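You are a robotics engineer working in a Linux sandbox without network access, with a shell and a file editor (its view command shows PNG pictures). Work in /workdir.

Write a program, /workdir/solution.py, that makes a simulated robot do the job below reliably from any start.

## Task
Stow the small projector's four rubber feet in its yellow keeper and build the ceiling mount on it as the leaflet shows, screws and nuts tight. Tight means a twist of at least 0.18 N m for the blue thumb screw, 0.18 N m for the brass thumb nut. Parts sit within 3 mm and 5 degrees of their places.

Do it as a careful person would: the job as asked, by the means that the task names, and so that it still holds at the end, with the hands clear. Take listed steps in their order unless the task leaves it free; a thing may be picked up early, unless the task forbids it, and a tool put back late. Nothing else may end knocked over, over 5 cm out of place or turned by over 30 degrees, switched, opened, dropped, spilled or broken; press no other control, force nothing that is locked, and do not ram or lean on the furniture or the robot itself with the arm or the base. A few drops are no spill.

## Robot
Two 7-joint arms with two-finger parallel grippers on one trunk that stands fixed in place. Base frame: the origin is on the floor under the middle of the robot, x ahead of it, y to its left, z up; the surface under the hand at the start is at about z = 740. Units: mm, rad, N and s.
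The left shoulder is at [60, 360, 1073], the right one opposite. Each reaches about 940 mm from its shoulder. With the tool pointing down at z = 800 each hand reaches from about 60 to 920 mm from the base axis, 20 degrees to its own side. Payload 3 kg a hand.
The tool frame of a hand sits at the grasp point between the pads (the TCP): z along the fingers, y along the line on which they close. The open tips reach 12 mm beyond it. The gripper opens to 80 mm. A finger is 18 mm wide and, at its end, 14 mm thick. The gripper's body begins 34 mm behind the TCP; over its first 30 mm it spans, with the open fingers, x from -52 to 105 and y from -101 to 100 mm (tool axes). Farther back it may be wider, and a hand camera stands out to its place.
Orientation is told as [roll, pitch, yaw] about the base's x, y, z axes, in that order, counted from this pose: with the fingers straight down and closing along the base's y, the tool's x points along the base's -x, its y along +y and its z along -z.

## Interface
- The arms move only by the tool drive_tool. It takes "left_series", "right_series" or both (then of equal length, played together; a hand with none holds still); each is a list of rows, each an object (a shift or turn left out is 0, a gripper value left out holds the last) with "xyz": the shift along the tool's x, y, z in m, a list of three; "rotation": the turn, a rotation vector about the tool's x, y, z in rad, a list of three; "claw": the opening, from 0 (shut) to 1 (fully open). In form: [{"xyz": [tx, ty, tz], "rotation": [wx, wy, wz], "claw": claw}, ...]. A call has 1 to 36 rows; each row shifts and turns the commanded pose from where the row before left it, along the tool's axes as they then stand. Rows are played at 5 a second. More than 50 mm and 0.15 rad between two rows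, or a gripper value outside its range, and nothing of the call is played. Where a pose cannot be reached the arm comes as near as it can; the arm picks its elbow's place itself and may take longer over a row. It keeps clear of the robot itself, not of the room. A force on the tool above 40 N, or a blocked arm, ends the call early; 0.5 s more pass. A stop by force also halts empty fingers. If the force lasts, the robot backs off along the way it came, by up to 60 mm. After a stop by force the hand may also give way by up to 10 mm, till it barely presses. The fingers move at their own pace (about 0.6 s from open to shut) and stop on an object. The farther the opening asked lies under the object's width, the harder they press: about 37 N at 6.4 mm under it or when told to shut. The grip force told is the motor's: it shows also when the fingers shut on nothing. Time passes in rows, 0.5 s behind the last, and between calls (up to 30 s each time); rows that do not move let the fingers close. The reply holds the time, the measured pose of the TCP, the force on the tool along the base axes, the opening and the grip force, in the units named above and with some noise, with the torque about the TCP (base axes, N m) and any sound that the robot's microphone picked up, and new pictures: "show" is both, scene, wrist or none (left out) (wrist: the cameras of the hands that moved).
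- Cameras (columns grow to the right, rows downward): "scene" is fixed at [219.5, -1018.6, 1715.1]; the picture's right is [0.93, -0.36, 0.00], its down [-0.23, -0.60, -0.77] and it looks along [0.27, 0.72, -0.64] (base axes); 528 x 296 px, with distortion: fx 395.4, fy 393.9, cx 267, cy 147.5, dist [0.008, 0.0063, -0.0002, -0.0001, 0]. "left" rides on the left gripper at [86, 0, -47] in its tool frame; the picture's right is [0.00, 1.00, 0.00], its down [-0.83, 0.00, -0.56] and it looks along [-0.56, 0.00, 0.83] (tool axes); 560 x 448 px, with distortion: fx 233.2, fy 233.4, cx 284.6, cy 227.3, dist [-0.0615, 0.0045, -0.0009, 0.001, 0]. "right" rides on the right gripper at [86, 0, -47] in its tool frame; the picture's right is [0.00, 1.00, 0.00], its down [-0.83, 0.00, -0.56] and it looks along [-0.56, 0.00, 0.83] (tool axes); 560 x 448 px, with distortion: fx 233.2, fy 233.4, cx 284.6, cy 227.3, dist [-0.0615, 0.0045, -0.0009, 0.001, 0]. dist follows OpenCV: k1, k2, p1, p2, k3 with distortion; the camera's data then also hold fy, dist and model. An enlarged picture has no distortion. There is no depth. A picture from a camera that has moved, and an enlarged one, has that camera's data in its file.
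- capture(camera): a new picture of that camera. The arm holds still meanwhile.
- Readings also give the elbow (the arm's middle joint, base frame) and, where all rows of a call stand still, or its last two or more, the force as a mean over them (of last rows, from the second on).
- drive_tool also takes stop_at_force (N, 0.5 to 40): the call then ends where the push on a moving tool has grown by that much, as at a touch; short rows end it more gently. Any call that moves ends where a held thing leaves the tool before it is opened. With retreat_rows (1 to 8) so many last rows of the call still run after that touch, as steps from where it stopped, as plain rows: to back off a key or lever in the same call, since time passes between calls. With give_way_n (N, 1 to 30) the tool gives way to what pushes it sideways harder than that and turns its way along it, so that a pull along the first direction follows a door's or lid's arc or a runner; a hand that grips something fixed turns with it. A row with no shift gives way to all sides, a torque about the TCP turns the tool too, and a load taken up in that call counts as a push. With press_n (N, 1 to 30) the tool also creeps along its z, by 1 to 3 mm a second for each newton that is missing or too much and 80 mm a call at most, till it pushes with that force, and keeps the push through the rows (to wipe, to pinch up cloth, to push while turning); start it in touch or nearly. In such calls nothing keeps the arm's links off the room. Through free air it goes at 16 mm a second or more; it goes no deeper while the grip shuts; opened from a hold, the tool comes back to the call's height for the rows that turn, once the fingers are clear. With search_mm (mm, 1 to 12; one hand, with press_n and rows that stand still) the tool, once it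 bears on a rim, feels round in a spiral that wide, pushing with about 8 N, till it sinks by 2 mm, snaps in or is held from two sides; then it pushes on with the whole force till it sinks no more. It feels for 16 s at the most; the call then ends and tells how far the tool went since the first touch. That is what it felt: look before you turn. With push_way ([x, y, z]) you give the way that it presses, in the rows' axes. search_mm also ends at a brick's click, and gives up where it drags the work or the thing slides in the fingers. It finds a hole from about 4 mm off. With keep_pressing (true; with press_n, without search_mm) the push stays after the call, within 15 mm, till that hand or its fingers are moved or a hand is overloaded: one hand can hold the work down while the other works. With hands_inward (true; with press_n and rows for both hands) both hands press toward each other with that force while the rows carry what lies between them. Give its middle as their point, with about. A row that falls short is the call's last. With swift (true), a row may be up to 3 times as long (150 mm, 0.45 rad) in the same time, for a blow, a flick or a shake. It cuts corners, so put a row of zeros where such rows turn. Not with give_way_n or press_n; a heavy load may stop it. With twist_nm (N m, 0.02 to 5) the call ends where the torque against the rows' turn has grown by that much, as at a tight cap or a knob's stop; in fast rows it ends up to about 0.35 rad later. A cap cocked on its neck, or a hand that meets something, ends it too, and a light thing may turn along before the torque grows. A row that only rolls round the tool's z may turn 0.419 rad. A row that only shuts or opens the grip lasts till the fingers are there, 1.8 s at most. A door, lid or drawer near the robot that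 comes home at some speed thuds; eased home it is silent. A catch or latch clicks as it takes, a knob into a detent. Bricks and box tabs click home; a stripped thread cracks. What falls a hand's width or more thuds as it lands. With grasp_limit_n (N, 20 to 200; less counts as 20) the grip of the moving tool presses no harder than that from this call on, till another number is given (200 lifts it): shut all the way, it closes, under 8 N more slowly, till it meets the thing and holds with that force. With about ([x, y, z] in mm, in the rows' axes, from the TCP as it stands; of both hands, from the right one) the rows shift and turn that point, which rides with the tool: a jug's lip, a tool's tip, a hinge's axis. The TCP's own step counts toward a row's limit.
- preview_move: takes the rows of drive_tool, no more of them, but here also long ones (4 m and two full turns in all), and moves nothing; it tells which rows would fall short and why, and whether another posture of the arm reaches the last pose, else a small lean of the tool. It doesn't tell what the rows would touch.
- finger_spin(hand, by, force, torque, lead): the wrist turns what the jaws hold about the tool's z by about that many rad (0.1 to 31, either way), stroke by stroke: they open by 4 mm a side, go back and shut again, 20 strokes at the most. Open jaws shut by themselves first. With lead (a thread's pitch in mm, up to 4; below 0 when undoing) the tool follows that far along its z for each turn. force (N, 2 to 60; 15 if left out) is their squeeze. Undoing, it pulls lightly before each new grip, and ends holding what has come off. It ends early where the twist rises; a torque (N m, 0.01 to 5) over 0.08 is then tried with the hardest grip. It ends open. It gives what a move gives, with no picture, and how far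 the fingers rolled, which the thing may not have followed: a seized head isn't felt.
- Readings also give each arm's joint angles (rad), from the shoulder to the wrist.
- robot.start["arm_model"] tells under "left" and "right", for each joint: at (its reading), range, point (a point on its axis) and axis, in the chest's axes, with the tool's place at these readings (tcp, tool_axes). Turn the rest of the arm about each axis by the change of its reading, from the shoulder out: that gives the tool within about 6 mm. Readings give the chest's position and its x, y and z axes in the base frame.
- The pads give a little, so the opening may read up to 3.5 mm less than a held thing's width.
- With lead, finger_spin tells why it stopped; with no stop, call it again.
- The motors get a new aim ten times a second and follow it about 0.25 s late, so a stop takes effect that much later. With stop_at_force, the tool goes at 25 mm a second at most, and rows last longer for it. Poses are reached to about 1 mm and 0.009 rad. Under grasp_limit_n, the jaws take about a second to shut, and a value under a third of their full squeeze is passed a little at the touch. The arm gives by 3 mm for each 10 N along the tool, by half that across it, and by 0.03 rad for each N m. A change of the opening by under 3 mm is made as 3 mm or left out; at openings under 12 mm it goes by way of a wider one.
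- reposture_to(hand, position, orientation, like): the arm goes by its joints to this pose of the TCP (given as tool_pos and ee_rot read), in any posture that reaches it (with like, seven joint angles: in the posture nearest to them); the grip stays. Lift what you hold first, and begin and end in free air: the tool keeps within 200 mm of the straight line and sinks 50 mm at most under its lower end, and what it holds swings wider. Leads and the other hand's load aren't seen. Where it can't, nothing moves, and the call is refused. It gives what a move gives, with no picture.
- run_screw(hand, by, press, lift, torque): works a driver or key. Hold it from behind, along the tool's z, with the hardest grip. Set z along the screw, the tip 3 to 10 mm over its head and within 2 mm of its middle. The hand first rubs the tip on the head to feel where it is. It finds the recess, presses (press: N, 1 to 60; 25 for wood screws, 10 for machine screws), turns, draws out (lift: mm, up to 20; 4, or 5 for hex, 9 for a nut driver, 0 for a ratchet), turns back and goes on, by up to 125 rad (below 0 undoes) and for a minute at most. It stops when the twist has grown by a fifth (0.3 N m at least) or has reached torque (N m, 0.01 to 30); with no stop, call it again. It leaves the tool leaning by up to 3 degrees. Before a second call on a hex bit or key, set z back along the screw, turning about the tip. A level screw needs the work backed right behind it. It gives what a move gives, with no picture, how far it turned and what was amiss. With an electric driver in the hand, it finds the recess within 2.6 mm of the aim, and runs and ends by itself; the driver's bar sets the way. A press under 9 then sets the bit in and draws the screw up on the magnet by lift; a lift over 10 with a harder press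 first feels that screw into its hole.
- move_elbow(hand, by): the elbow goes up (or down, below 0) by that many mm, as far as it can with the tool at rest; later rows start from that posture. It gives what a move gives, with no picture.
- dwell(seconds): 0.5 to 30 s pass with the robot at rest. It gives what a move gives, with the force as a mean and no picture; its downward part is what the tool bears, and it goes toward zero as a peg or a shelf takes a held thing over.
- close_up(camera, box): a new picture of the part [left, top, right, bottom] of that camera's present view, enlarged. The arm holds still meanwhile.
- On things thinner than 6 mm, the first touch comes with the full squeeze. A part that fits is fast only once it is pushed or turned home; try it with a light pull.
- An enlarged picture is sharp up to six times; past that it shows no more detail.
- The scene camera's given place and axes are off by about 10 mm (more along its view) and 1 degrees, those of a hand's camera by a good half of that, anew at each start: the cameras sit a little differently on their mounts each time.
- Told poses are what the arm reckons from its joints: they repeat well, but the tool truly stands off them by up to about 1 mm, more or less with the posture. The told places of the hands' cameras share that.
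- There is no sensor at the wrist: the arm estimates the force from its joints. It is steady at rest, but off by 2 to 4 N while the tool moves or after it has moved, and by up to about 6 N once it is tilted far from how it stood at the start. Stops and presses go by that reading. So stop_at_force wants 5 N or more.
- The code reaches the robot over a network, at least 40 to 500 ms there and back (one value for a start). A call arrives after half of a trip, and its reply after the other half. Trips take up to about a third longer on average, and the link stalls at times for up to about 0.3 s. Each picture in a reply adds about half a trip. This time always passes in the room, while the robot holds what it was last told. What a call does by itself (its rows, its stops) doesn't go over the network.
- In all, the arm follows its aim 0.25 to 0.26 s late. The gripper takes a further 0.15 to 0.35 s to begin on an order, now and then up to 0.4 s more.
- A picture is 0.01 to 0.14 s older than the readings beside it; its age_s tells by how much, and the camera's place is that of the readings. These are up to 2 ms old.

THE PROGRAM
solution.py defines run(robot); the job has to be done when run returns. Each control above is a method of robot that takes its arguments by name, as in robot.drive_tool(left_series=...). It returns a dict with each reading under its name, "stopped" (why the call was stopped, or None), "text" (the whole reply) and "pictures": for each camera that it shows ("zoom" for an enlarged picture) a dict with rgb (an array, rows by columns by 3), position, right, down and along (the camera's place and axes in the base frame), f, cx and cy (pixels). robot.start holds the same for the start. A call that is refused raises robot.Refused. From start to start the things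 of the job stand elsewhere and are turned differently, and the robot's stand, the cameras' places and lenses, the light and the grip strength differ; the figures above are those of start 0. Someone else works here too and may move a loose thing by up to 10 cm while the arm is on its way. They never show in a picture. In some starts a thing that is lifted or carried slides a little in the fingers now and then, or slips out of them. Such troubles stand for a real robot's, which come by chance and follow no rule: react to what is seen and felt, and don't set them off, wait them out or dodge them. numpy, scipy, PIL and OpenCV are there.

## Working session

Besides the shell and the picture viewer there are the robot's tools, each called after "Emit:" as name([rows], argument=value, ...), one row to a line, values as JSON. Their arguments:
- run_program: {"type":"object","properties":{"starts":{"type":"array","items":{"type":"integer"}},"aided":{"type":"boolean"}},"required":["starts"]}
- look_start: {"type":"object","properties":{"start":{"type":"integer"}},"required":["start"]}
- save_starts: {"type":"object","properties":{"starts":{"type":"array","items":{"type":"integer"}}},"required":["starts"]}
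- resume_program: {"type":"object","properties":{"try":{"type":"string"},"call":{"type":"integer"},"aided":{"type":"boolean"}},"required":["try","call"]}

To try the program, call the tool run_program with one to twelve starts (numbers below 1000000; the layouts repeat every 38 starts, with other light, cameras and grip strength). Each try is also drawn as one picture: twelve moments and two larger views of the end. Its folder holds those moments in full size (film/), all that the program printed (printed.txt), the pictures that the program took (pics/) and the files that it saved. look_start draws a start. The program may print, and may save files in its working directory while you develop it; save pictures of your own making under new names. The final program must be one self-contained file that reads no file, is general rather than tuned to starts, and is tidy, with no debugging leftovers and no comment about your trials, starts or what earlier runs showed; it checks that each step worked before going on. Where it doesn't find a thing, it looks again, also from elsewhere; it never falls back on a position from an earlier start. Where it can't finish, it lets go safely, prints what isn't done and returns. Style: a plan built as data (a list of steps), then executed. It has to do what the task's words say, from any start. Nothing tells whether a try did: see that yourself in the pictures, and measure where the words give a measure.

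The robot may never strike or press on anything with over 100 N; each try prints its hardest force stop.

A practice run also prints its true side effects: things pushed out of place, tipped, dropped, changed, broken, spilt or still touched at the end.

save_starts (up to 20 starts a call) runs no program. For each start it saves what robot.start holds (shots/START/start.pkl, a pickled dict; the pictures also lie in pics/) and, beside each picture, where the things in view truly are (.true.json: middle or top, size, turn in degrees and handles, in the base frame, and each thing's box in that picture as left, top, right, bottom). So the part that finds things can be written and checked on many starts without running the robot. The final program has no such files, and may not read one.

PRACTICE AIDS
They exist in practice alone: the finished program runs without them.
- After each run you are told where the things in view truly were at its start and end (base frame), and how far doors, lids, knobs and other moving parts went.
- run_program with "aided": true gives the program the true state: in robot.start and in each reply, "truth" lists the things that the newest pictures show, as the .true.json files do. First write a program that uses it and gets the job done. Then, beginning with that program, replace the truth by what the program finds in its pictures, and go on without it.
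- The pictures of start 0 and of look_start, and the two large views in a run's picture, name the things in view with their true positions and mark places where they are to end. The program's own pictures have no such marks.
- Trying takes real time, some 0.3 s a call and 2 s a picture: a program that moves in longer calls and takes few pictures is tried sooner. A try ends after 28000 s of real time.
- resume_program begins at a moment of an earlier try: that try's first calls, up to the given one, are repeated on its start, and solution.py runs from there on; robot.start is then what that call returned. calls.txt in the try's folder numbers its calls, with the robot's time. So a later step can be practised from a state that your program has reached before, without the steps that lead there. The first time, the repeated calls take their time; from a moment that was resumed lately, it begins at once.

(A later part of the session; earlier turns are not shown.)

```bash
cd /workdir && cat src/c_vision.py src/d_arm.py src/e_hand.py
```

```text
# ------------------------------------------------------------------------------------------------ vision

Fit = namedtuple('Fit', 'pose support count information')


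# Each colour as the means and spreads of its hues (see below), counted from those of the table's wood.
COLOURS = [('wood', (0, 0, -0.05), (0.04, 0.07, 0.5)), ('wood', (-0.04, 0.09, -0.3), (0.03, 0.05, 0.3)),
           ('white', (-0.155, 0.285, 0.3), (0.035, 0.05, 0.28)), ('white', (-0.1, 0.2, 0.05), (0.035, 0.05, 0.3)),
           ('grey', (-0.22, 0.38, -0.2), (0.035, 0.04, 0.22)), ('dark', (-0.18, 0.38, -1.1), (0.07, 0.09, 0.35)),
           ('dark', (0, 0.05, -1.9), (0.1, 0.2, 0.35)), ('yellow', (0.08, -0.75, -0.2), (0.12, 0.3, 0.7)),
           ('blue', (-0.7, 1.1, -0.6), (0.25, 0.28, 0.6)), ('red', (1.0, 0.22, -0.9), (0.28, 0.16, 0.5))]
SHRINK = 3  # colours are judged in a picture this much smaller
SHAPE_DOUBT = 0.4  # a model's edges may be this far off the real ones
SIZE_DOUBT = 0.1  # a model may be this much too large or small, which makes it seem nearer or farther


def hues(rgb):
    """For each pixel the logarithms of red over green, of blue over green, and of green."""
    red, green, blue = np.moveaxis(np.log(rgb.astype(np.float32) + 4), -1, 0)
    return np.stack([red - green, blue - green, green], -1)


class View:
    """An undistorted picture with its camera's pose, the solids of the hand that took it and its hues of wood."""

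    def __init__(self, picture, pose, hand=Solids(), wood=0.0):
        self.rgb = np.ascontiguousarray(picture['rgb'])
        self.focal, self.centre = picture['f'], np.array([picture['cx'], picture['cy']])
        self.size = np.array(self.rgb.shape[1::-1])
        self.pose, self.hand, self.wood = pose, hand, wood
        self.cache = {}

    @property
    def eye(self):
        return self.pose[:3, 3]

    def project(self, points):
        local = (np.asarray(points, float) - self.eye) @ self.pose[:3, :3]
        return self.centre + self.focal * local[..., :2] / np.maximum(local[..., 2:], 1.0)

    def scale(self, point):
        """Pixels to the mm at a point."""
        return self.focal / max((point - self.eye) @ self.pose[:3, 2], 20.0)

    def inside(self, pixels, border=3):
        return ((pixels >= border) & (pixels <= self.size - 1 - border)).all(-1)

    def share(self, colour):
        """How likely each pixel of the small picture has a colour."""
        if 'colours' not in self.cache:
            small = cv2.resize(self.rgb, None, fx=1 / SHRINK, fy=1 / SHRINK, interpolation=cv2.INTER_AREA)
            found = hues(small) - self.wood
            odds = np.array([(1 + (((found - mean) / spread) ** 2).sum(-1) / 8) ** -5.5 / np.prod(spread) ** 0.5
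                             for _, mean, spread in COLOURS], np.float32)
            self.cache['colours'] = odds / (odds.sum(0) + 0.02)
        return self.cache['colours'][[name == colour for name, _, _ in COLOURS]].sum(0)

    def small_lens(self):
        """The matrix that takes a direction (base axes) to its pixel in the small picture."""
        x, y = self.centre - (SHRINK - 1) / 2
        return np.array([[self.focal, 0, x], [0, self.focal, y], [0, 0, SHRINK]]) @ self.pose[:3, :3].T

    def heights(self, solids):
        """For each pixel of the small picture, the height at which its ray meets the solids (0 where it doesn't)."""
        key = solids.poses.tobytes() + self.pose.tobytes()
        if key not in self.cache:
            found = np.zeros(self.share('wood').shape, np.float32)
            pixels = self.project(solids.hulls()) / SHRINK
            boxes = np.clip([pixels.min(1) - 3, pixels.max(1) + 4], 0, found.shape[::-1]).astype(int)
            for k in np.flatnonzero((boxes[1] > boxes[0]).all(1)):
                rows, columns = np.mgrid[boxes[0, k, 1]:boxes[1, k, 1], boxes[0, k, 0]:boxes[1, k, 0]].reshape(2, -1)
                rays = unit(np.c_[columns, rows, np.ones(len(rows))] @ np.linalg.inv(self.small_lens()).T)
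                length = Solids(solids.poses[k], solids.sizes[k]).hits(self.eye, self.eye + rays, -2.0)
                height = np.where(np.isfinite(length), self.eye[2] + np.minimum(length, 1e4) * rays[:, 2], 0)
                found[rows, columns] = np.maximum(found[rows, columns], height)
            self.cache[key] = found if found.any() else 0.0
        return self.cache[key]

    def contrast(self, pixels, normals, blur):
        """Relative colour step across the given normals (one for each row of pixels)."""
        if blur not in self.cache:
            image = self.rgb.astype(np.float32)
            light = cv2.GaussianBlur(image.mean(-1), (0, 0), 4 + 2 * blur) + 14
            smooth = cv2.GaussianBlur(image, (0, 0), blur)
            gx, gy = (cv2.Sobel(smooth, -1, *d, scale=np.hypot(blur, 0.9) * 2.5 / 8) for d in ((1, 0), (0, 1)))
            self.cache[blur] = np.dstack([(gx * gx - gy * gy).mean(-1), 2 * (gx * gy).mean(-1)]) / light[..., None] ** 2
        tensor = cv2.remap(self.cache[blur], pixels.astype(np.float32), None, cv2.INTER_LINEAR)
        nx, ny = normals[:, :1], normals[:, 1:]
        return np.sqrt(np.maximum(tensor[..., 0] * (nx * nx - ny * ny) + tensor[..., 1] * 2 * nx * ny, 0))

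    def edges(self, shape, pose, blockers, most=450):
        """The model's edge points and tangents (model frame) that this picture can show."""
        points, tangents = shape.facing(apply(inverse(pose), self.eye))
        world = apply(pose, points)
        keep = np.flatnonzero(self.inside(self.project(world), 5))
        if len(keep) > most:
            keep = keep[np.linspace(0, len(keep) - 1, most).astype(int)]
        if len(keep):
            middle = world[keep].mean(0)
            span = np.linalg.norm(world[keep] - middle, axis=1).max()
            others = blockers + self.hand
            line = middle + np.linspace(0, 1, 24)[:, None] * (self.eye - middle)
            close = others.distances(line).min(1) < span + 12
            others = Solids(others.poses[close], others.sizes[close])
            keep = keep[(shape.solids.moved(pose) + others).hits(self.eye, world[keep]) > 0.999]
        return points[keep], tangents[keep]

    def normals(self, points, tangents):
        pixels = self.project(points)
        way = unit(self.project(points + 0.05 * tangents) - pixels)
        return pixels, np.c_[-way[:, 1], way[:, 0]]

    def match(self, pixels, normals, reach):
        """The likeliest edge within reach (pixels) along each normal: its offset and a weight."""
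        offsets = np.arange(-int(reach) - 2, int(reach) + 3)
        line = pixels[:, None] + offsets[:, None] * normals[:, None]
        aside = 2.0 * normals[:, None, ::-1] * [-1, 1]
        profile = sum(self.contrast(line + k * aside, normals, 1.0) for k in (-1, 0, 1)) / 3
        left, mid, right = profile[:, :-2], profile[:, 1:-1], profile[:, 2:]
        firm = np.clip(mid - 0.02, 0, None) / (mid + 0.09) * ((mid >= left) & (mid > right))
        k = (firm * np.exp(-0.5 * (offsets[1:-1] / (0.8 * reach)) ** 2)).argmax(1)
        left, mid, right, firm = (a[np.arange(len(k)), k] for a in (left, mid, right, firm))
        return offsets[1:-1][k] + np.clip(0.5 * (right - left) / (2 * mid - left - right + 1e-9), -0.5, 0.5), firm

    def best_shift(self, pixels, normals, reach):
        """The shift of a whole set of edge points, up to reach (pixels), that covers the most edges."""
        best, step = np.zeros(2), max(reach / 12, 1.0)
        pixels, normals = pixels[::1 + len(pixels) // 200], normals[::1 + len(pixels) // 200]
        steps = np.arange(-np.ceil(reach / step), np.ceil(reach / step) + 1) * step
        shifts = np.stack(np.meshgrid(steps, steps), -1).reshape(-1, 2)
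        step_up = self.contrast(pixels[:, None] + shifts, normals, 1.0 if step < 1.6 else 2.5)
        score = (step_up / (step_up + 0.12)).mean(0) * (1 - 0.08 * dot(shifts, shifts) / reach ** 2)
        return best + shifts[score.argmax()]


def evidence(found):
    """Ranks fits of one thing in the same views: edges that show count for it, those that don't against it."""
    return found.count * (found.support - 0.3) if found.support > 0.3 else found.support - 0.3


def pixel_rates(view, points, centre):
    """How the pixels of points move with a shift of the body and a turn of it about centre (n x 2 x 6)."""
    axes = view.pose[:3, :3]
    local = (points - view.eye) @ axes
    by_shift = (axes.T[:2] - (local[:, :2] / local[:, 2:])[:, :, None] * axes[:, 2]) * view.focal / local[:, 2:, None]
    return np.dstack([by_shift, np.cross((points - centre)[:, None], by_shift)])


def fit(shape, pose, views, spread, blockers=Solids(), search=0.0, reach=1.5, play=0.25, axes=np.eye(3)):
    """Fit a model's pose to the edges in some views.

    spread: how far (mm and rad, along and about the axes) the truth may be from the given pose; search: the radius in mm
    of a first search for the whole outline; reach: the radius of the search for each edge; play: how far
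    the views may disagree in mm.
    """
    first = pose
    pivot = apply(inverse(pose), np.mean([apply(pose, shape.solids.poses[:, :3, 3].mean(0))], axis=0))
    basis = np.kron(np.eye(2), axes)
    prior = basis @ np.diag(1 / np.asarray(spread, float) ** 2) @ basis.T

    def moved(pose, twist):
        centre = apply(pose, pivot)
        return frame(centre) @ from_twist(twist) @ frame(-centre) @ pose

    if search:
        matrix, pull = prior[:3, :3] * 0.25, np.zeros(3)
        for view in views:
            points, tangents = view.edges(shape, pose, blockers)
            if len(points) > 12:
                world = apply(pose, points)
                scale = view.scale(world.mean(0))
                found = view.best_shift(*view.normals(world, tangents @ pose[:3, :3].T), search * scale)
                rate = pixel_rates(view, world.mean(0)[None], world.mean(0))[0, :, :3]
                weight = 1 / (1 + 0.3 * scale) ** 2
                matrix, pull = matrix + weight * rate.T @ rate, pull + weight * rate.T @ found
        pose = frame(np.linalg.solve(matrix, pull)) @ pose

    drift = np.zeros((len(views), 3))
    size = 6 + drift.size
    for stage, share in enumerate((1.0, 0.7, 0.45, 0.25, 0.1, 0.0)):
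        if stage in (0, 2, 4):
            seen = [view.edges(shape, frame(d) @ pose, blockers) for view, d in zip(views, drift)]
        centre = apply(pose, pivot)
        rates, offsets, weights, widths = [], [], [], []
        held = np.eye(size) / play ** 2
        held[:6, :6] = prior
        for k, (view, (points, tangents)) in enumerate(zip(views, seen)):
            if len(points) > 5:
                world = apply(pose, points) + drift[k]
                pixels, normals = view.normals(world, tangents @ pose[:3, :3].T)
                width = max(max(reach * share, SHAPE_DOUBT) * view.scale(world.mean(0)), 2.0 + 1.5 * share)
                offset, weight = view.match(pixels, normals, width)
                rate, own = np.zeros((len(world), size)), slice(6 + 3 * k, 9 + 3 * k)
                rate[:, :6] = np.einsum('ni,nij->nj', normals, pixel_rates(view, world, centre))
                rate[:, own] = rate[:, :3]
                deep = (world.mean(0) - view.eye) * SIZE_DOUBT / (np.linalg.norm(world.std(0)) + 1)
                held[own, own] = np.linalg.inv(play ** 2 * np.eye(3) + np.outer(deep, deep))
                rates.append(rate), offsets.append(offset), weights.append(weight)
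                widths.append(np.full(len(world), width))
        if not rates:
            return Fit(first, 0.0, 0, prior)
        rates, offsets, weights, widths = (np.concatenate(a) for a in (rates, offsets, weights, widths))
        gone = np.r_[centre - apply(first, pivot), to_twist(pose @ inverse(first))[3:], drift.ravel()]
        step = np.zeros(size)
        for soft in (0.6, 0.45, 0.35, 0.3):
            trust = weights / (1 + ((offsets - rates @ step) / (soft * widths)) ** 2) ** 2 / (1 + (widths / 3) ** 2)
            matrix = rates.T @ (rates * trust[:, None]) + held
            step = np.linalg.solve(matrix, rates.T @ (trust * offsets) - held @ gone)
        pose, drift = moved(pose, step[:6]), drift + step[6:].reshape(-1, 3)
    support = np.mean(np.minimum(weights / 0.5, 1) * np.exp(-0.5 * ((offsets - rates @ step) / (0.55 * widths)) ** 2))
    return Fit(pose, support, len(offsets), np.linalg.inv(np.linalg.inv(matrix)[:6, :6]))


def calibrate(shape, pose, views):
    """Shift the cameras of one hand's views on their mount till all agree on a level model.

    Returns the shift of the camera, the model's pose and how many of the views bear them out.
    """
    told, first = [view.pose for view in views], pose
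    doubt = np.diag([0.2] * 3 + [0.001] * 3) ** 2
    spread = np.array([8, 8, 8, 0.01, 0.01, 0.01, 20, 20, 8, 0.002, 0.002, 0.1])
    x = np.zeros(12)
    for search, reach, slack in ((16, 3.0, 15), (4, 2.0, 5), (0, 1.0, 2)):
        fits = [fit(shape, pose, [view], np.array([1, 1, 1, 0.002, 0.002, 0.004]) * slack, Solids(), search, reach, 0.01)
                for view in views]
        middle = shape.solids.poses[:, :3, 3].mean(0)
        seen = [(camera, inverse(view.pose) @ found.pose,
                 found.support ** 2 * np.linalg.inv(np.linalg.cholesky(np.linalg.inv(found.information) + doubt)))
                for camera, view, found in zip(told, views, fits)]

        def errors(x):
            model = first @ from_twist(x[6:])
            found = [camera @ from_twist(x[:6]) @ local for camera, local, _ in seen]
            gaps = [np.r_[apply(each, middle) - apply(model, middle), to_twist(each @ inverse(model))[3:]] for each in found]
            return np.concatenate([weight @ gap for (_, _, weight), gap in zip(seen, gaps)] + [x / spread])

        for loss in ('soft_l1', 'cauchy'):
            x = least_squares(errors, x, x_scale=spread, loss=loss, f_scale=2.0).x
        pose = first @ from_twist(x[6:])
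        for view, camera in zip(views, told):
            view.pose = camera @ from_twist(x[:6])
    agreed = np.linalg.norm(errors(x)[:-12].reshape(-1, 6), axis=1) < 5
    return from_twist(x[:6]), pose, sum(agreed & np.array([found.support > 0.55 for found in fits]))
# -------------------------------------------------------------------------------------------- kinematics

def spin(axis, angle, v):
    c, s = np.cos(angle)[..., None], np.sin(angle)[..., None]
    return v * c + np.cross(axis, v) * s + axis * (v @ axis)[..., None] * (1 - c)


def angle_about(axis, a, b):
    return np.arctan2(np.cross(a, b) @ axis, dot(a, b) - (a @ axis) * (b @ axis))


def two_turns(first, second, p, q):
    """Both pairs of angles about two square axes that take p to q (second, then first); NaN where none does."""
    a, b = q @ first, p @ second
    rest = dot(p, p) - a * a - b * b
    rest = np.sqrt(np.where(rest >= 0, rest, np.nan)) * np.reshape([1, -1], (2,) + (1,) * rest.ndim)
    middle = a[..., None] * first + b[..., None] * second + rest[..., None] * np.cross(first, second)
    return angle_about(first, middle, q), angle_about(second, p, middle)


class Arm:
    """A seven-joint arm whose first three axes meet in the shoulder and whose fifth and sixth in the wrist."""

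    def __init__(self, model, chest):
        self.zero = np.array(model['at'])
        self.low, self.high = np.array(model['range']).T
        self.points, self.axes = apply(chest, model['point']), unit(model['axis']) @ chest[:3, :3].T
        self.tool_at_zero = chest @ frame(model['tcp'], np.array(model['tool_axes']).T)
        self.shoulder, self.elbow, self.wrist = self.points[[1, 3, 5]]
        self.easy = np.array([0, 0.3, 0, 1.8, 0, 1.1, (self.low[6] + self.high[6]) / 2])

    def links(self, joints):
        """How each link has moved from the model's posture."""
        poses = [np.eye(4)]
        for k, (point, axis) in enumerate(zip(self.points, self.axes)):
            axes = rotation(axis, joints[..., k] - self.zero[k])
            poses.append(poses[-1] @ frame(point - axes @ point, axes))
        return poses[1:]

    def tool(self, joints):
        return self.links(joints)[6] @ self.tool_at_zero

    def balls(self, joints):
        """Spheres round the forearm and the wrist (postures x spheres x 4)."""
        links = self.links(joints)
        groups = [(3, [self.elbow + share * (self.wrist - self.elbow) for share in (0, 0.25, 0.5, 0.75)], 85),
                  (4, [self.wrist + side * self.axes[5] for side in (-80, -40, 0, 40, 80)], 60)]
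        found = [(np.array(points) @ np.swapaxes(links[k][:, :3, :3], 1, 2) + links[k][:, None, :3, 3], radius)
                 for k, points, radius in groups]
        return np.hstack([np.dstack([points, np.full(points.shape[:2], radius)]) for points, radius in found])

    def strain(self, joints):
        """A cost that grows towards the joints' limits and the stretched elbow; infinite beyond them."""
        room = np.minimum(joints - self.low, self.high - joints)
        room[..., 3] = np.minimum(room[..., 3], joints[..., 3] - 0.58)
        cost = (12 * np.maximum(0.45 - room, 0) ** 2 + [.1, .05, .15, .03, .12, .03, .05] * (joints - self.easy) ** 2).sum(-1)
        return np.where((room > 0.06).all(-1), cost, np.inf)

    def postures(self, poses, near=None, pull=0.0):
        """The easiest posture for each tool pose (pull weighs the way from the near one) and its cost."""
        e, s, w = self.axes, self.shoulder, self.wrist
        moves = poses @ inverse(self.tool_at_zero)
        last = np.linspace(self.low[6] + 0.1, self.high[6] - 0.1, np.clip(10000 // (len(poses) + 1), 56, 560)) - self.zero[6]
        shoulder = ((s - moves[:, :3, 3])[:, None] @ moves[:, :3, :3])
        shoulder = spin(e[6], last, shoulder - self.points[6]) + self.points[6] - w
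        upper, fore = s - self.elbow, w - self.elbow
        bend = (upper @ upper + fore @ fore - dot(shoulder, shoulder)) / (2 * np.linalg.norm(upper) * np.linalg.norm(fore))
        fourth = wrap(angle_about(e[3], fore, -upper) + np.pi - np.arccos(np.where(np.abs(bend) < 1, bend, np.nan)))
        fifth, sixth = two_turns(e[4], e[5], shoulder, spin(e[3], -fourth, upper) - fore)
        outer = self.in_range(np.stack(np.broadcast_arrays(fourth, fifth, sixth, last), -1), 3)
        valid = ((outer > self.low[3:]) & (outer < self.high[3:])).all(-1)
        which, outer = np.nonzero(valid)[1], outer[valid]
        seen = []
        for v in e[2], e[1]:
            for k in range(3, 7):
                v = spin(e[k], self.zero[k] - outer[:, k - 3], v)
            seen.append((moves[which, :3, :3] @ v[..., None])[..., 0])
        first, second = two_turns(e[0], e[1], np.broadcast_to(e[2], seen[0].shape), seen[0])
        third = angle_about(e[2], e[1], spin(e[1], -second, spin(e[0], -first, seen[1])))
        inner = self.in_range(np.stack([first, second, third], -1), 0).reshape(-1, 3)
        joints, which = np.c_[inner, np.vstack([outer, outer])], np.r_[which, which]
        cost = self.strain(joints) + (pull * ((joints - near) ** 2).sum(-1) if pull else 0)
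        order = np.argsort(-np.nan_to_num(cost, nan=np.inf, posinf=np.inf))
        best, costs = np.tile(self.easy, (len(poses), 1)), np.full(len(poses), np.inf)
        order = order[np.isfinite(cost[order])]
        best[which[order]], costs[which[order]] = joints[order], cost[order]
        return best, costs

    def posture(self, pose):
        return self.postures(pose[None])[0][0]

    def in_range(self, changes, first):
        span = slice(first, first + changes.shape[-1])
        middle = (self.low[span] + self.high[span]) / 2
        return middle + wrap(self.zero[span] + changes - middle)


# ------------------------------------------------------------------------------------------------- hands

class Setback(Exception):
    """A step did not go as planned and has to be thought over."""


class Blocked(Setback):
    """No clear way was found; nothing has moved."""


def camera_pose(picture):
    left, _, right = np.linalg.svd(np.array([picture['right'], picture['down'], picture['along']]).T)
    return frame(picture['position'], left @ right)


class Hand:
    """One arm with its gripper and camera."""

    def __init__(self, robot, side, readings):
        self.robot, self.side, self.readings = robot, side, readings
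        self.arm = Arm(readings['arm_model'][side], frame(readings['chest position'], np.array(readings['chest axes']).T))
        picture = readings['pictures'][side]
        self.mount = inverse(self.pose) @ camera_pose(picture)
        self.wide = View(picture, np.eye(4))
        self.bulge = picture['dist'][0]
        found = hues(picture['rgb']).reshape(-1, 3)
        self.wood = np.median(found[(found[:, 0] - found[:, 1] > 0.45) & (found[:, 2] > 3.9)], 0)
        self.aim = self.pose  # where the next rows are taken to start
        self.load = self.grip = self.hold = None  # the thing in the jaws, how it was taken and its pose in the tool
        outward = 1 if side == 'left' else -1
        self.home = self.arm.posture(frame([380, 470 * outward, 1100], DOWN))

    def reading(self, name):
        return np.array(self.readings[f'{self.side}_{name}'], float)

    @property
    def pose(self):
        return frame(self.reading('tool_pos'), Rotation.from_euler('xyz', self.reading('ee_rot')).as_matrix() @ DOWN)

    @property
    def joints(self):
        return self.reading('joint angles')

    @property
    def gap(self):
        return float(self.reading('finger_gap'))

    def call(self, control, **arguments):
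        try:
            reply = getattr(self.robot, control)(**arguments)
        except self.robot.Refused as refusal:
            raise Blocked(f'{control} was refused: {refusal}') from None
        self.readings.update(reply)
        if control in ('reposture_to', 'finger_spin') or reply.get('stopped') or 'press_n' in arguments:
            self.aim = self.pose
        if self.load:
            self.load.pose = self.pose @ self.hold
        return reply

    def play(self, rows, **options):
        """Play rows; tells why they were stopped, if they were."""
        for k in range(0, len(rows), 36):
            stopped = self.call('drive_tool', **{f'{self.side}_series': rows[k:k + 36]}, **options)['stopped']
            if stopped:
                return stopped

    def move(self, *poses, step=40.0, rest=0, **options):
        """Go through the poses in straight lines, step mm to the row, then stand still for some rows."""
        rows, here = [], between(self.aim, self.pose, 0.6)
        for pose in poses:
            first = here
            distance, angle = apart(first, pose)
            count = max(1, int(np.ceil(max(distance / step, angle / 0.13))))
            for k in range(1, count + 1):
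                there = between(first, pose, k / count)
                twist, here = to_twist(inverse(here) @ there), there
                rows.append({'xyz': (twist[:3] / 1000).tolist(), 'rotation': twist[3:].tolist()})
        self.aim = here
        stopped = self.play(rows + [{'xyz': [0, 0, 0]}] * rest, **options)
        if apart(self.aim, self.pose)[0] > 6:
            self.aim = self.pose
            return stopped or 'it fell short'
        return stopped

    def reposture(self, joints):
        pose = self.arm.tool(joints)
        angles = Rotation.from_matrix(pose[:3, :3] @ DOWN).as_euler('xyz')
        return self.call('reposture_to', hand=self.side, position=pose[:3, 3].tolist(), orientation=angles.tolist(),
                         like=joints.tolist())['stopped']

    def jaws(self, gap, **options):
        self.play([{'claw': float(np.clip(gap / 80, 0, 1))}], **options)

    def press(self, way, force, **options):
        """Creep along a direction until the tool pushes with a force."""
        self.play([{'xyz': [0, 0, 0]}] * 8, press_n=force, push_way=(way @ self.pose[:3, :3]).tolist(), **options)

    def zoom(self, box):
        picture = self.call('close_up', camera=self.side, box=[int(round(v)) for v in box])['pictures']['zoom']
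        return View(picture, self.pose @ self.mount, hand_solids(self.gap).moved(self.pose), self.wood)

    def panorama(self):
        """Enlarged views of all that the camera sees beyond the fingers."""
        tile = self.wide.size / 3
        return [self.zoom(np.r_[corner * tile, (corner + 1) * tile]) for corner in np.indices((3, 2)).reshape(2, -1).T]

    def look(self, point, radius):
        """An enlarged view of a ball in the room, or None where the camera does not face it."""
        local, lens = apply(inverse(self.pose @ self.mount), point), self.wide
        slope = local[:2] / max(local[2], 1.0)
        middle = lens.centre + lens.focal * slope * (1 + self.bulge * min(slope @ slope, 3))
        if not lens.inside(middle, 0):
            return None
        half = lens.size / 2 * np.clip(2 * radius * lens.focal / local[2] / lens.size[1], 1 / 6, 1)
        middle = np.clip(middle, half, lens.size - half)
        return self.zoom(np.r_[middle - half, middle + half])
```

```bash
cd /workdir && cat src/f_scene.py src/g_search.py src/i_plan.py
```

```text
# ------------------------------------------------------------------------------------------------- scene

Site = namedtuple('Site', 'pose way depth marks')  # where a thing goes, how it goes in and what has to be seen


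class Thing:
    def __init__(self, kind, pose):
        self.kind, self.pose = kind, pose
        self.seat = None  # the seat that it has been put in
        self.fast = False  # whether it has been pressed home or screwed tight there

    @property
    def solids(self):
        return self.kind.shape.solids.moved(self.pose)

    @property
    def middle(self):
        return apply(self.pose, self.kind.middle)

    def gap_to(self, other):
        return other.solids.distance(apply(self.pose, self.kind.balls[:, :3])).min()


class Scene:
    """What is known of the things on the table."""

    def __init__(self, table):
        self.table = table
        self.things = []
        self.free = np.zeros((0, 3))  # points of the table that were seen bare, each with the bare radius round it
        self.outline = rectangle(2000, 2000)  # of the table, anticlockwise
        self.unknown = Solids()  # keeps the hands off what has not been found yet

    def all(self, kind):
        return [thing for thing in self.things if thing.kind is kind]

    def loose(self, kind=None):
        return [thing for thing in self.things if thing.kind.grips and not thing.seat and kind in (None, thing.kind)]

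    @property
    def projector(self):
        return self.all(PROJECTOR)[0]

    def missing(self, kind):
        return STOCK[kind] - len(self.all(kind))

    def layer(self, height, near=200.0):
        """The room up to some height over the table, from some distance ahead of the robot on."""
        return block((near, -2000, self.table - 60), (2000, 2000, self.table + height))

    def solids(self, *but):
        return sum((thing.solids for thing in self.things if thing not in but), self.layer(0, -200))

    def over_table(self, points, margin=0.0):
        inside = np.ones(len(points), bool)
        for corner, way in zip(self.outline, unit(np.roll(self.outline, -1, 0) - self.outline)):
            inside &= (points[:, :2] - corner) @ [-way[1], way[0]] > margin
        return inside

    def riders(self):
        """The things that stand on the projector."""
        local = [np.abs(apply(inverse(self.projector.pose), thing.middle) - [0, 0, 140]) for thing in self.things]
        return [thing for thing, place in zip(self.things, local)
                if (place < [130, 105, 60]).all() and thing.kind is not PROJECTOR]

    def assembly(self):
        """The projector with what has been built onto it, as one model."""
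        shape = Shape().include(PROJECTOR.shape)
        for thing in self.things:
            if thing.seat:
                shape.include(thing.kind.shape, inverse(self.projector.pose) @ thing.pose)
        return shape

    def place(self, thing, pose):
        if thing.kind is PROJECTOR:
            for rider in self.riders():
                rider.pose = pose @ inverse(thing.pose) @ rider.pose
        thing.pose = pose

    @contextmanager
    def supposing(self, without, pose=None):
        """For a while, leave out some things and have the projector at another pose."""
        things, poses = self.things, [thing.pose for thing in self.things]
        self.things = [thing for thing in things if thing not in without]
        self.place(self.projector, self.projector.pose if pose is None else pose)
        try:
            yield
        finally:
            self.things = things
            for thing, kept in zip(things, poses):
                thing.pose = kept

    def anchor(self, seat):
        """The thing that is in a seat (the projector for no seat)."""
        return next((thing for thing in self.things if thing.seat is seat), None) if seat else self.projector

    def site(self, seat):
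        """Where a seat is now, going by the things that bear its marks."""
        base = self.projector.pose
        marks = np.array([apply(self.anchor(by).pose @ inverse(by.pose) if by and self.anchor(by) else base, point)
                          for by, point in seat.marks])
        planned = apply(base, [point for _, point in seat.marks])
        twist = angle_about(Z, planned[-1] - planned[0], marks[-1] - marks[0]) if len(marks) > 1 else 0.0
        change = frame(marks.mean(0)) @ turn(Z, twist) @ frame(-planned.mean(0)) @ base
        return Site(change @ seat.pose, change[:3, :3] @ seat.way, seat.depth, marks)


# ------------------------------------------------------------------------------------------------ search

REGION = np.array([[270, -600], [1020, 620]])  # the part of the table that is searched


class Volume:
    """How well some views agree on a colour in each cell of a box, leaving out what the known things hide."""

    CELL = 2.5

    def __init__(self, views, colour, low, high, things):
        self.low = np.array(low, float)
        count = ((np.array(high) - low) / self.CELL).astype(int) + 1
        levels = self.low[2] + self.CELL * np.arange(count[2])
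        sums = np.zeros((count[2], count[1], count[0], 2), np.float32)
        for view in views:
            evidence, lens = np.log(0.08 + 0.92 * view.share(colour)), view.small_lens()
            cover = np.zeros_like(evidence) + view.heights(view.hand)
            for thing in things:
                cover = np.maximum(cover, view.heights(thing.solids) * (2 if thing.kind.colour == colour else 1))
            corners = np.c_[rectangle(0.5, 0.5) + 0.5, np.ones(4)] * [*evidence.shape[::-1], 1] @ np.linalg.inv(lens).T
            for level, height in zip(sums, levels):
                ground = view.eye + corners * (height - view.eye[2]) / np.minimum(corners[:, 2:], -1e-5)
                cells = (ground[:, :2] - self.low[:2]) / self.CELL
                (x0, y0), (x1, y1) = np.clip([cells.min(0), cells.max(0) + 1], 0, count[:2]).astype(int)
                if x1 > x0 and y1 > y0 and height < view.eye[2] - 40:
                    origin = np.r_[self.low[:2] + self.CELL * np.array([x0, y0]), height] - view.eye
                    seen = (cover < height).astype(np.float32)
                    level[y0:y1, x0:x1] += cv2.warpPerspective(
                        cv2.merge([evidence * seen, seen]), lens @ np.c_[self.CELL * X, self.CELL * Y, origin],
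                        (x1 - x0, y1 - y0), flags=cv2.INTER_LINEAR | cv2.WARP_INVERSE_MAP)
        sums[:, :, [0, -1]] = sums[:, [0, -1]] = sums[[0, -1]] = (-2, 1)
        # What few views show counts against a match, both inside a shape and around it.
        self.inner, self.outer = (np.exp((sums[..., 0] + doubt) / (sums[..., 1] + 0.5)).T for doubt in (-0.5, -0.25))

    def cells(self, points):
        index = np.clip(((points - self.low) / self.CELL + 0.5).astype(np.int32), 0, np.array(self.inner.shape) - 1)
        return tuple(np.moveaxis(index, -1, 0))

    def points(self, least):
        return self.low + self.CELL * np.argwhere(self.inner > least)

    def score(self, kind, poses, count=None):
        """How much more of the colour there is inside a kind's shape than around it, at each of some poses."""
        turned, places = np.swapaxes(poses[:, :3, :3], 1, 2).astype(np.float32), poses[:, None, :3, 3].astype(np.float32)
        inner, outer = (values[self.cells(points[:count].astype(np.float32) @ turned + places)].mean(1)
                        for values, points in ((self.inner, kind.inner), (self.outer, kind.outer)))
        return inner - 0.75 * outer

    def climb(self, kind, poses, random, tilt):
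        """Jog each pose to a better score nearby."""
        scores, centre = self.score(kind, poses), kind.inner.mean(0)
        spread = np.repeat([3 + kind.radius / 25, tilt], 3) * (1 if kind.grips else np.array([1, 1, 0, 0, 0, 1]))
        for share in (1, 1, 0.7, 0.5, 0.35, 0.25):
            jogs = random.normal(size=(len(poses) * 50, 6)) * spread * share
            tried = np.repeat(poses, 50, 0)
            axes = Rotation.from_rotvec(jogs[:, 3:]).as_matrix() @ tried[:, :3, :3]
            tried = frame(tried[:, :3, 3] + (tried[:, :3, :3] - axes) @ centre + jogs[:, :3], axes)
            found = self.score(kind, tried).reshape(-1, 50)
            better = found.max(1) > scores
            poses[better] = tried[found.argmax(1) + 50 * np.arange(len(poses))][better]
            scores = np.maximum(scores, found.max(1))
        return poses, scores

    def guesses(self, kind, scene, random):
        """Poses, with their scores, that all lie at the place where the colour fits a kind best."""
        seeds, count = self.points(0.45), 40000
        seeds = seeds[scene.over_table(seeds)]
        if not len(seeds):
            return []
        attitudes, anchors, seeds = (a[random.integers(len(a), size=count)] for a in (kind.attitudes, kind.inner, seeds))
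        poses = frame(seeds - (attitudes[:, :3, :3] @ anchors[..., None])[..., 0], attitudes[:, :3, :3])
        if not kind.grips:
            poses[:, 2, 3] = scene.table
        poses = poses[np.argsort(-self.score(kind, poses, 24))[:2000]]
        poses, scores = self.climb(kind, poses[np.argsort(-self.score(kind, poses))[:40]], random, 0.1)
        best, centre = poses[scores.argmax()], kind.inner.mean(0)
        poses = np.vstack([frame(apply(best, centre)) @ kind.attitudes @ frame(-centre), [best]])
        poses, scores = self.climb(kind, poses, random, 0.05)
        restful = (np.abs(poses[:, 2, None, :3] - np.array(kind.rests)[:, 2, :3]).max(-1) < 0.25).any(1)
        kept = []
        for k in np.argsort(-scores - 0.1 * restful):
            if scores[k] > scores.max() - 0.2 and all(twist_between(kind, poses[k], pose) > 0.4 for pose, _ in kept):
                kept.append((poses[k], scores[k]))
        return kept

    def erase(self, solids):
        low, high = solids.bounds()
        box = tuple(slice(a, b + 1) for a, b in zip(self.cells(low.min(0) - 12), self.cells(high.max(0) + 12)))
        index = np.argwhere(self.inner[box] > 0.3) + [part.start for part in box]
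        self.inner[tuple(index[solids.distance(self.low + self.CELL * index) < 10].T)] = 0.3


def twist_between(kind, a, b):
    """The angle between two poses of a kind, leaving out its symmetries."""
    if kind.round:
        return angle_between(a[:3, 2], b[:3, 2])
    return np.arccos(np.clip((np.einsum('ij,kij->k', a[:3, :3], (b @ kind.turns)[:, :3, :3]).max() - 1) / 2, -1, 1))


def measure(kind, poses, views, blockers, random):
    """The best fit of a kind's edges, begun from each of some rough poses at one place."""
    points = apply(poses[0], kind.balls[:, :3])
    worth = [(view.inside(view.project(points)) & ((blockers + view.hand).hits(view.eye, points) > 0.97)).mean()
             * view.scale(points.mean(0)) if view.inside(view.project(points)).any() else 0 for view in views]
    views = [views[k] for k in np.argsort(worth)[::-1][:4 if kind.round else 7] if worth[k] > 0]
    spread = np.array([5, 5, 5, 0.15, 0.15, 0.15] if kind.grips else [8, 8, 0.5, 0.003, 0.003, 0.1])
    reach = 2.5 + kind.radius / 30

    fits = []
    for k in range(len(poses) + 24):
        pose = poses[k] if k < len(poses) else fits[k % 3 % len(fits)].pose
        if k >= len(poses):
            centre = apply(pose, kind.inner.mean(0))
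            pose = frame(centre) @ from_twist(random.normal(size=6) * spread * 1.3) @ frame(-centre) @ pose
        fits = sorted(fits + [fit(kind.shape, pose, views, spread, blockers, 2.5 * reach, reach, 0.4)], key=evidence)[::-1]
        if k >= min(2, len(poses) - 1) and not min(0.015 * k, 0.4) < fits[0].support < 0.7:
            break
    sides = [np.eye(4)] + [frame(kind.inner.mean(0)) @ turn(X, np.pi) @ frame(-kind.inner.mean(0))] * kind.round
    return max((fit(kind.shape, fits[0].pose @ side, views, spread, blockers, 0.0, 1.8, 0.4) for side in sides), key=evidence)


def find(kind, count, views, scene, region, random):
    """Look for so many more things of a kind in a region (two corners); gives each find with its merit, best first."""
    top = 130 if kind in (LEAFLET, POST) or any(thing.seat for thing in scene.things) else 55
    low, high = (np.r_[corner, scene.table + height] for corner, height in zip(region, (-3, top)))
    volume = Volume(views, kind.colour, low, high, scene.things)
    found = []
    for _ in range(count + 6):
        guesses = volume.guesses(kind, scene, random)
        if not guesses or guesses[0][1] < 0.1 or sum(merit > kind.proof for merit, _ in found) >= count:
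            break
        volume.erase(kind.shape.solids.moved(guesses[0][0]))
        best = measure(kind, [pose for pose, _ in guesses[:30]], views, scene.solids(), random)
        thing = Thing(kind, best.pose)
        merit = best.support * best.count / (best.count + 0.1 * len(kind.shape.edges))
        if kind.grips:
            points = apply(thing.pose, kind.shape.edges[:, :3])
            sunk, afloat = points[:, 2].min() < scene.table - 4, kind.round and scene.solids().distance(points).min() > 4
            merit *= 0.7 if sunk or afloat else 1
        twins = [entry for entry in found if np.mean(entry[1].solids.distance(apply(thing.pose, kind.inner)) < 2) > 0.3]
        if all(merit > other for other, _ in twins):
            found = [entry for entry in found if entry not in twins] + [(merit, thing)]
    return sorted(found, key=lambda entry: -entry[0])


def find_projector(views, scene, random):
    """The projector's rough pose, going by its yellow keeper and its dark deck; None where they don't show."""
    low, high = (np.r_[corner, scene.table + height] for corner, height in zip(REGION, (65, 100)))
    guesses = Volume(views, KEEPER.colour, low, high, []).guesses(KEEPER, scene, random)
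    if guesses and guesses[0][1] > 0.25:
        both = guesses[0][0] @ frame(KEEPER.middle) @ HALVES @ frame(-KEEPER.middle)
        return both[Volume(views, PROJECTOR.colour, low, high, []).score(PROJECTOR, both).argmax()]


def map_table(views, scene):
    """Note where the table shows bare, and its outline."""
    low, high = (np.r_[corner, scene.table + side * Volume.CELL] for corner, side in zip(REGION, (-0.5, 1.6)))
    bare = (Volume(views, 'wood', low, high, []).inner[..., 1] > 0.45).astype(np.uint8)
    bare = cv2.morphologyEx(cv2.medianBlur(bare, 5), cv2.MORPH_OPEN, np.ones((5, 5)))
    _, labels, sizes, _ = cv2.connectedComponentsWithStats(bare)
    wood = np.argwhere(labels == 1 + sizes[1:, cv2.CC_STAT_AREA].argmax())
    scene.outline = low[:2] + Volume.CELL * cv2.convexHull(wood)[:, 0]
    radii = Volume.CELL * cv2.distanceTransform(bare, cv2.DIST_L2, 5)[::6, ::6]
    scene.free = np.c_[low[:2] + Volume.CELL * 6 * np.argwhere(radii > 20), radii[radii > 20]]


# -------------------------------------------------------------------------------------------------- plan

@dataclass(eq=False)
class Seat:
    """The place of one part, in the projector's frame."""
    name: str
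    kind: Kind
    pose: np.ndarray
    marks: list  # what the part goes into or onto: each a seat (None for the projector itself) and a point
    depth: float  # how far it goes in
    way: tuple = (0, 0, -1)
    tight: float = 0.0  # the last stretch of the depth, which takes pressing or, with a pitch, turning
    pitch: float = 0.0
    slack: float = 2.0  # how much earlier it may come to a stop


Step = namedtuple('Step', 'action seat')


def build_plan():
    feet = [Seat(f'rubber foot {k + 1} in the keeper', FOOT, shift(x, y, RING_FLOOR), [(None, (x, y, 88))], 5.8,
                 tight=3.0, slack=1.5) for k, (x, y) in enumerate(RINGS)]
    spacers = [Seat(f'spacer {k + 1} in its socket', SPACER, shift(x, y, SOCKET_FLOOR), [(None, (x, y, 94))], 5.0, slack=2.5)
               for k, (x, y) in enumerate(SOCKETS)]
    bores = [(spacer, (x, y, 107.5)) for spacer, (x, y) in zip(spacers, SOCKETS)]
    arms = [Seat(f'arm {k + 1} on its spacers', ARM, half @ shift(STUD_X, 0, ARM_TOP), bores[2 * k:2 * k + 2], 2.5, slack=1.5)
            for k, half in enumerate(HALVES)]
    screws = [Seat(f'thumb screw {k + 1} in its socket', SCREW, shift(x, y, ARM_TOP), [bores[k]], 21.5, tight=3.2, pitch=0.8)
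              for k, (x, y) in enumerate(SOCKETS)]
    studs = [(arm, (x, 0, 120)) for arm, x in zip(arms, (STUD_X, -STUD_X))]
    disc = Seat('the disc on the studs', DISC, shift(z=DISC_TOP), studs, 15.5, slack=2.5)
    nuts = [Seat(f'thumb nut {k + 1} on its stud', NUT, shift(*stud[1][:2], DISC_TOP), [stud], 12.5, tight=6.0, pitch=1.0,
                 slack=3.5) for k, stud in enumerate(studs)]
    cheeks = [(disc, (0, y, DISC_TOP + PIN_HEIGHT)) for y in (-CHEEK, CHEEK)]
    post = Seat('the drop post in the clevis', POST, shift(z=DISC_TOP), cheeks, 45.5, slack=2.5)
    pin = Seat('the locking pin through the post', PIN, frame(cheeks[0][1], rotation(X, np.pi / 2)), cheeks, 46.0, (0, 1, 0))
    return ([Step(action, foot) for foot in feet for action in ('place', 'press')]
            + [Step('place', seat) for seat in spacers + arms + screws]
            + [Step('tighten', screw) for screw in screws]
            + [Step('place', seat) for seat in [disc] + nuts]
            + [Step('tighten', nut) for nut in nuts]
            + [Step('place', post), Step('place', pin)])
```

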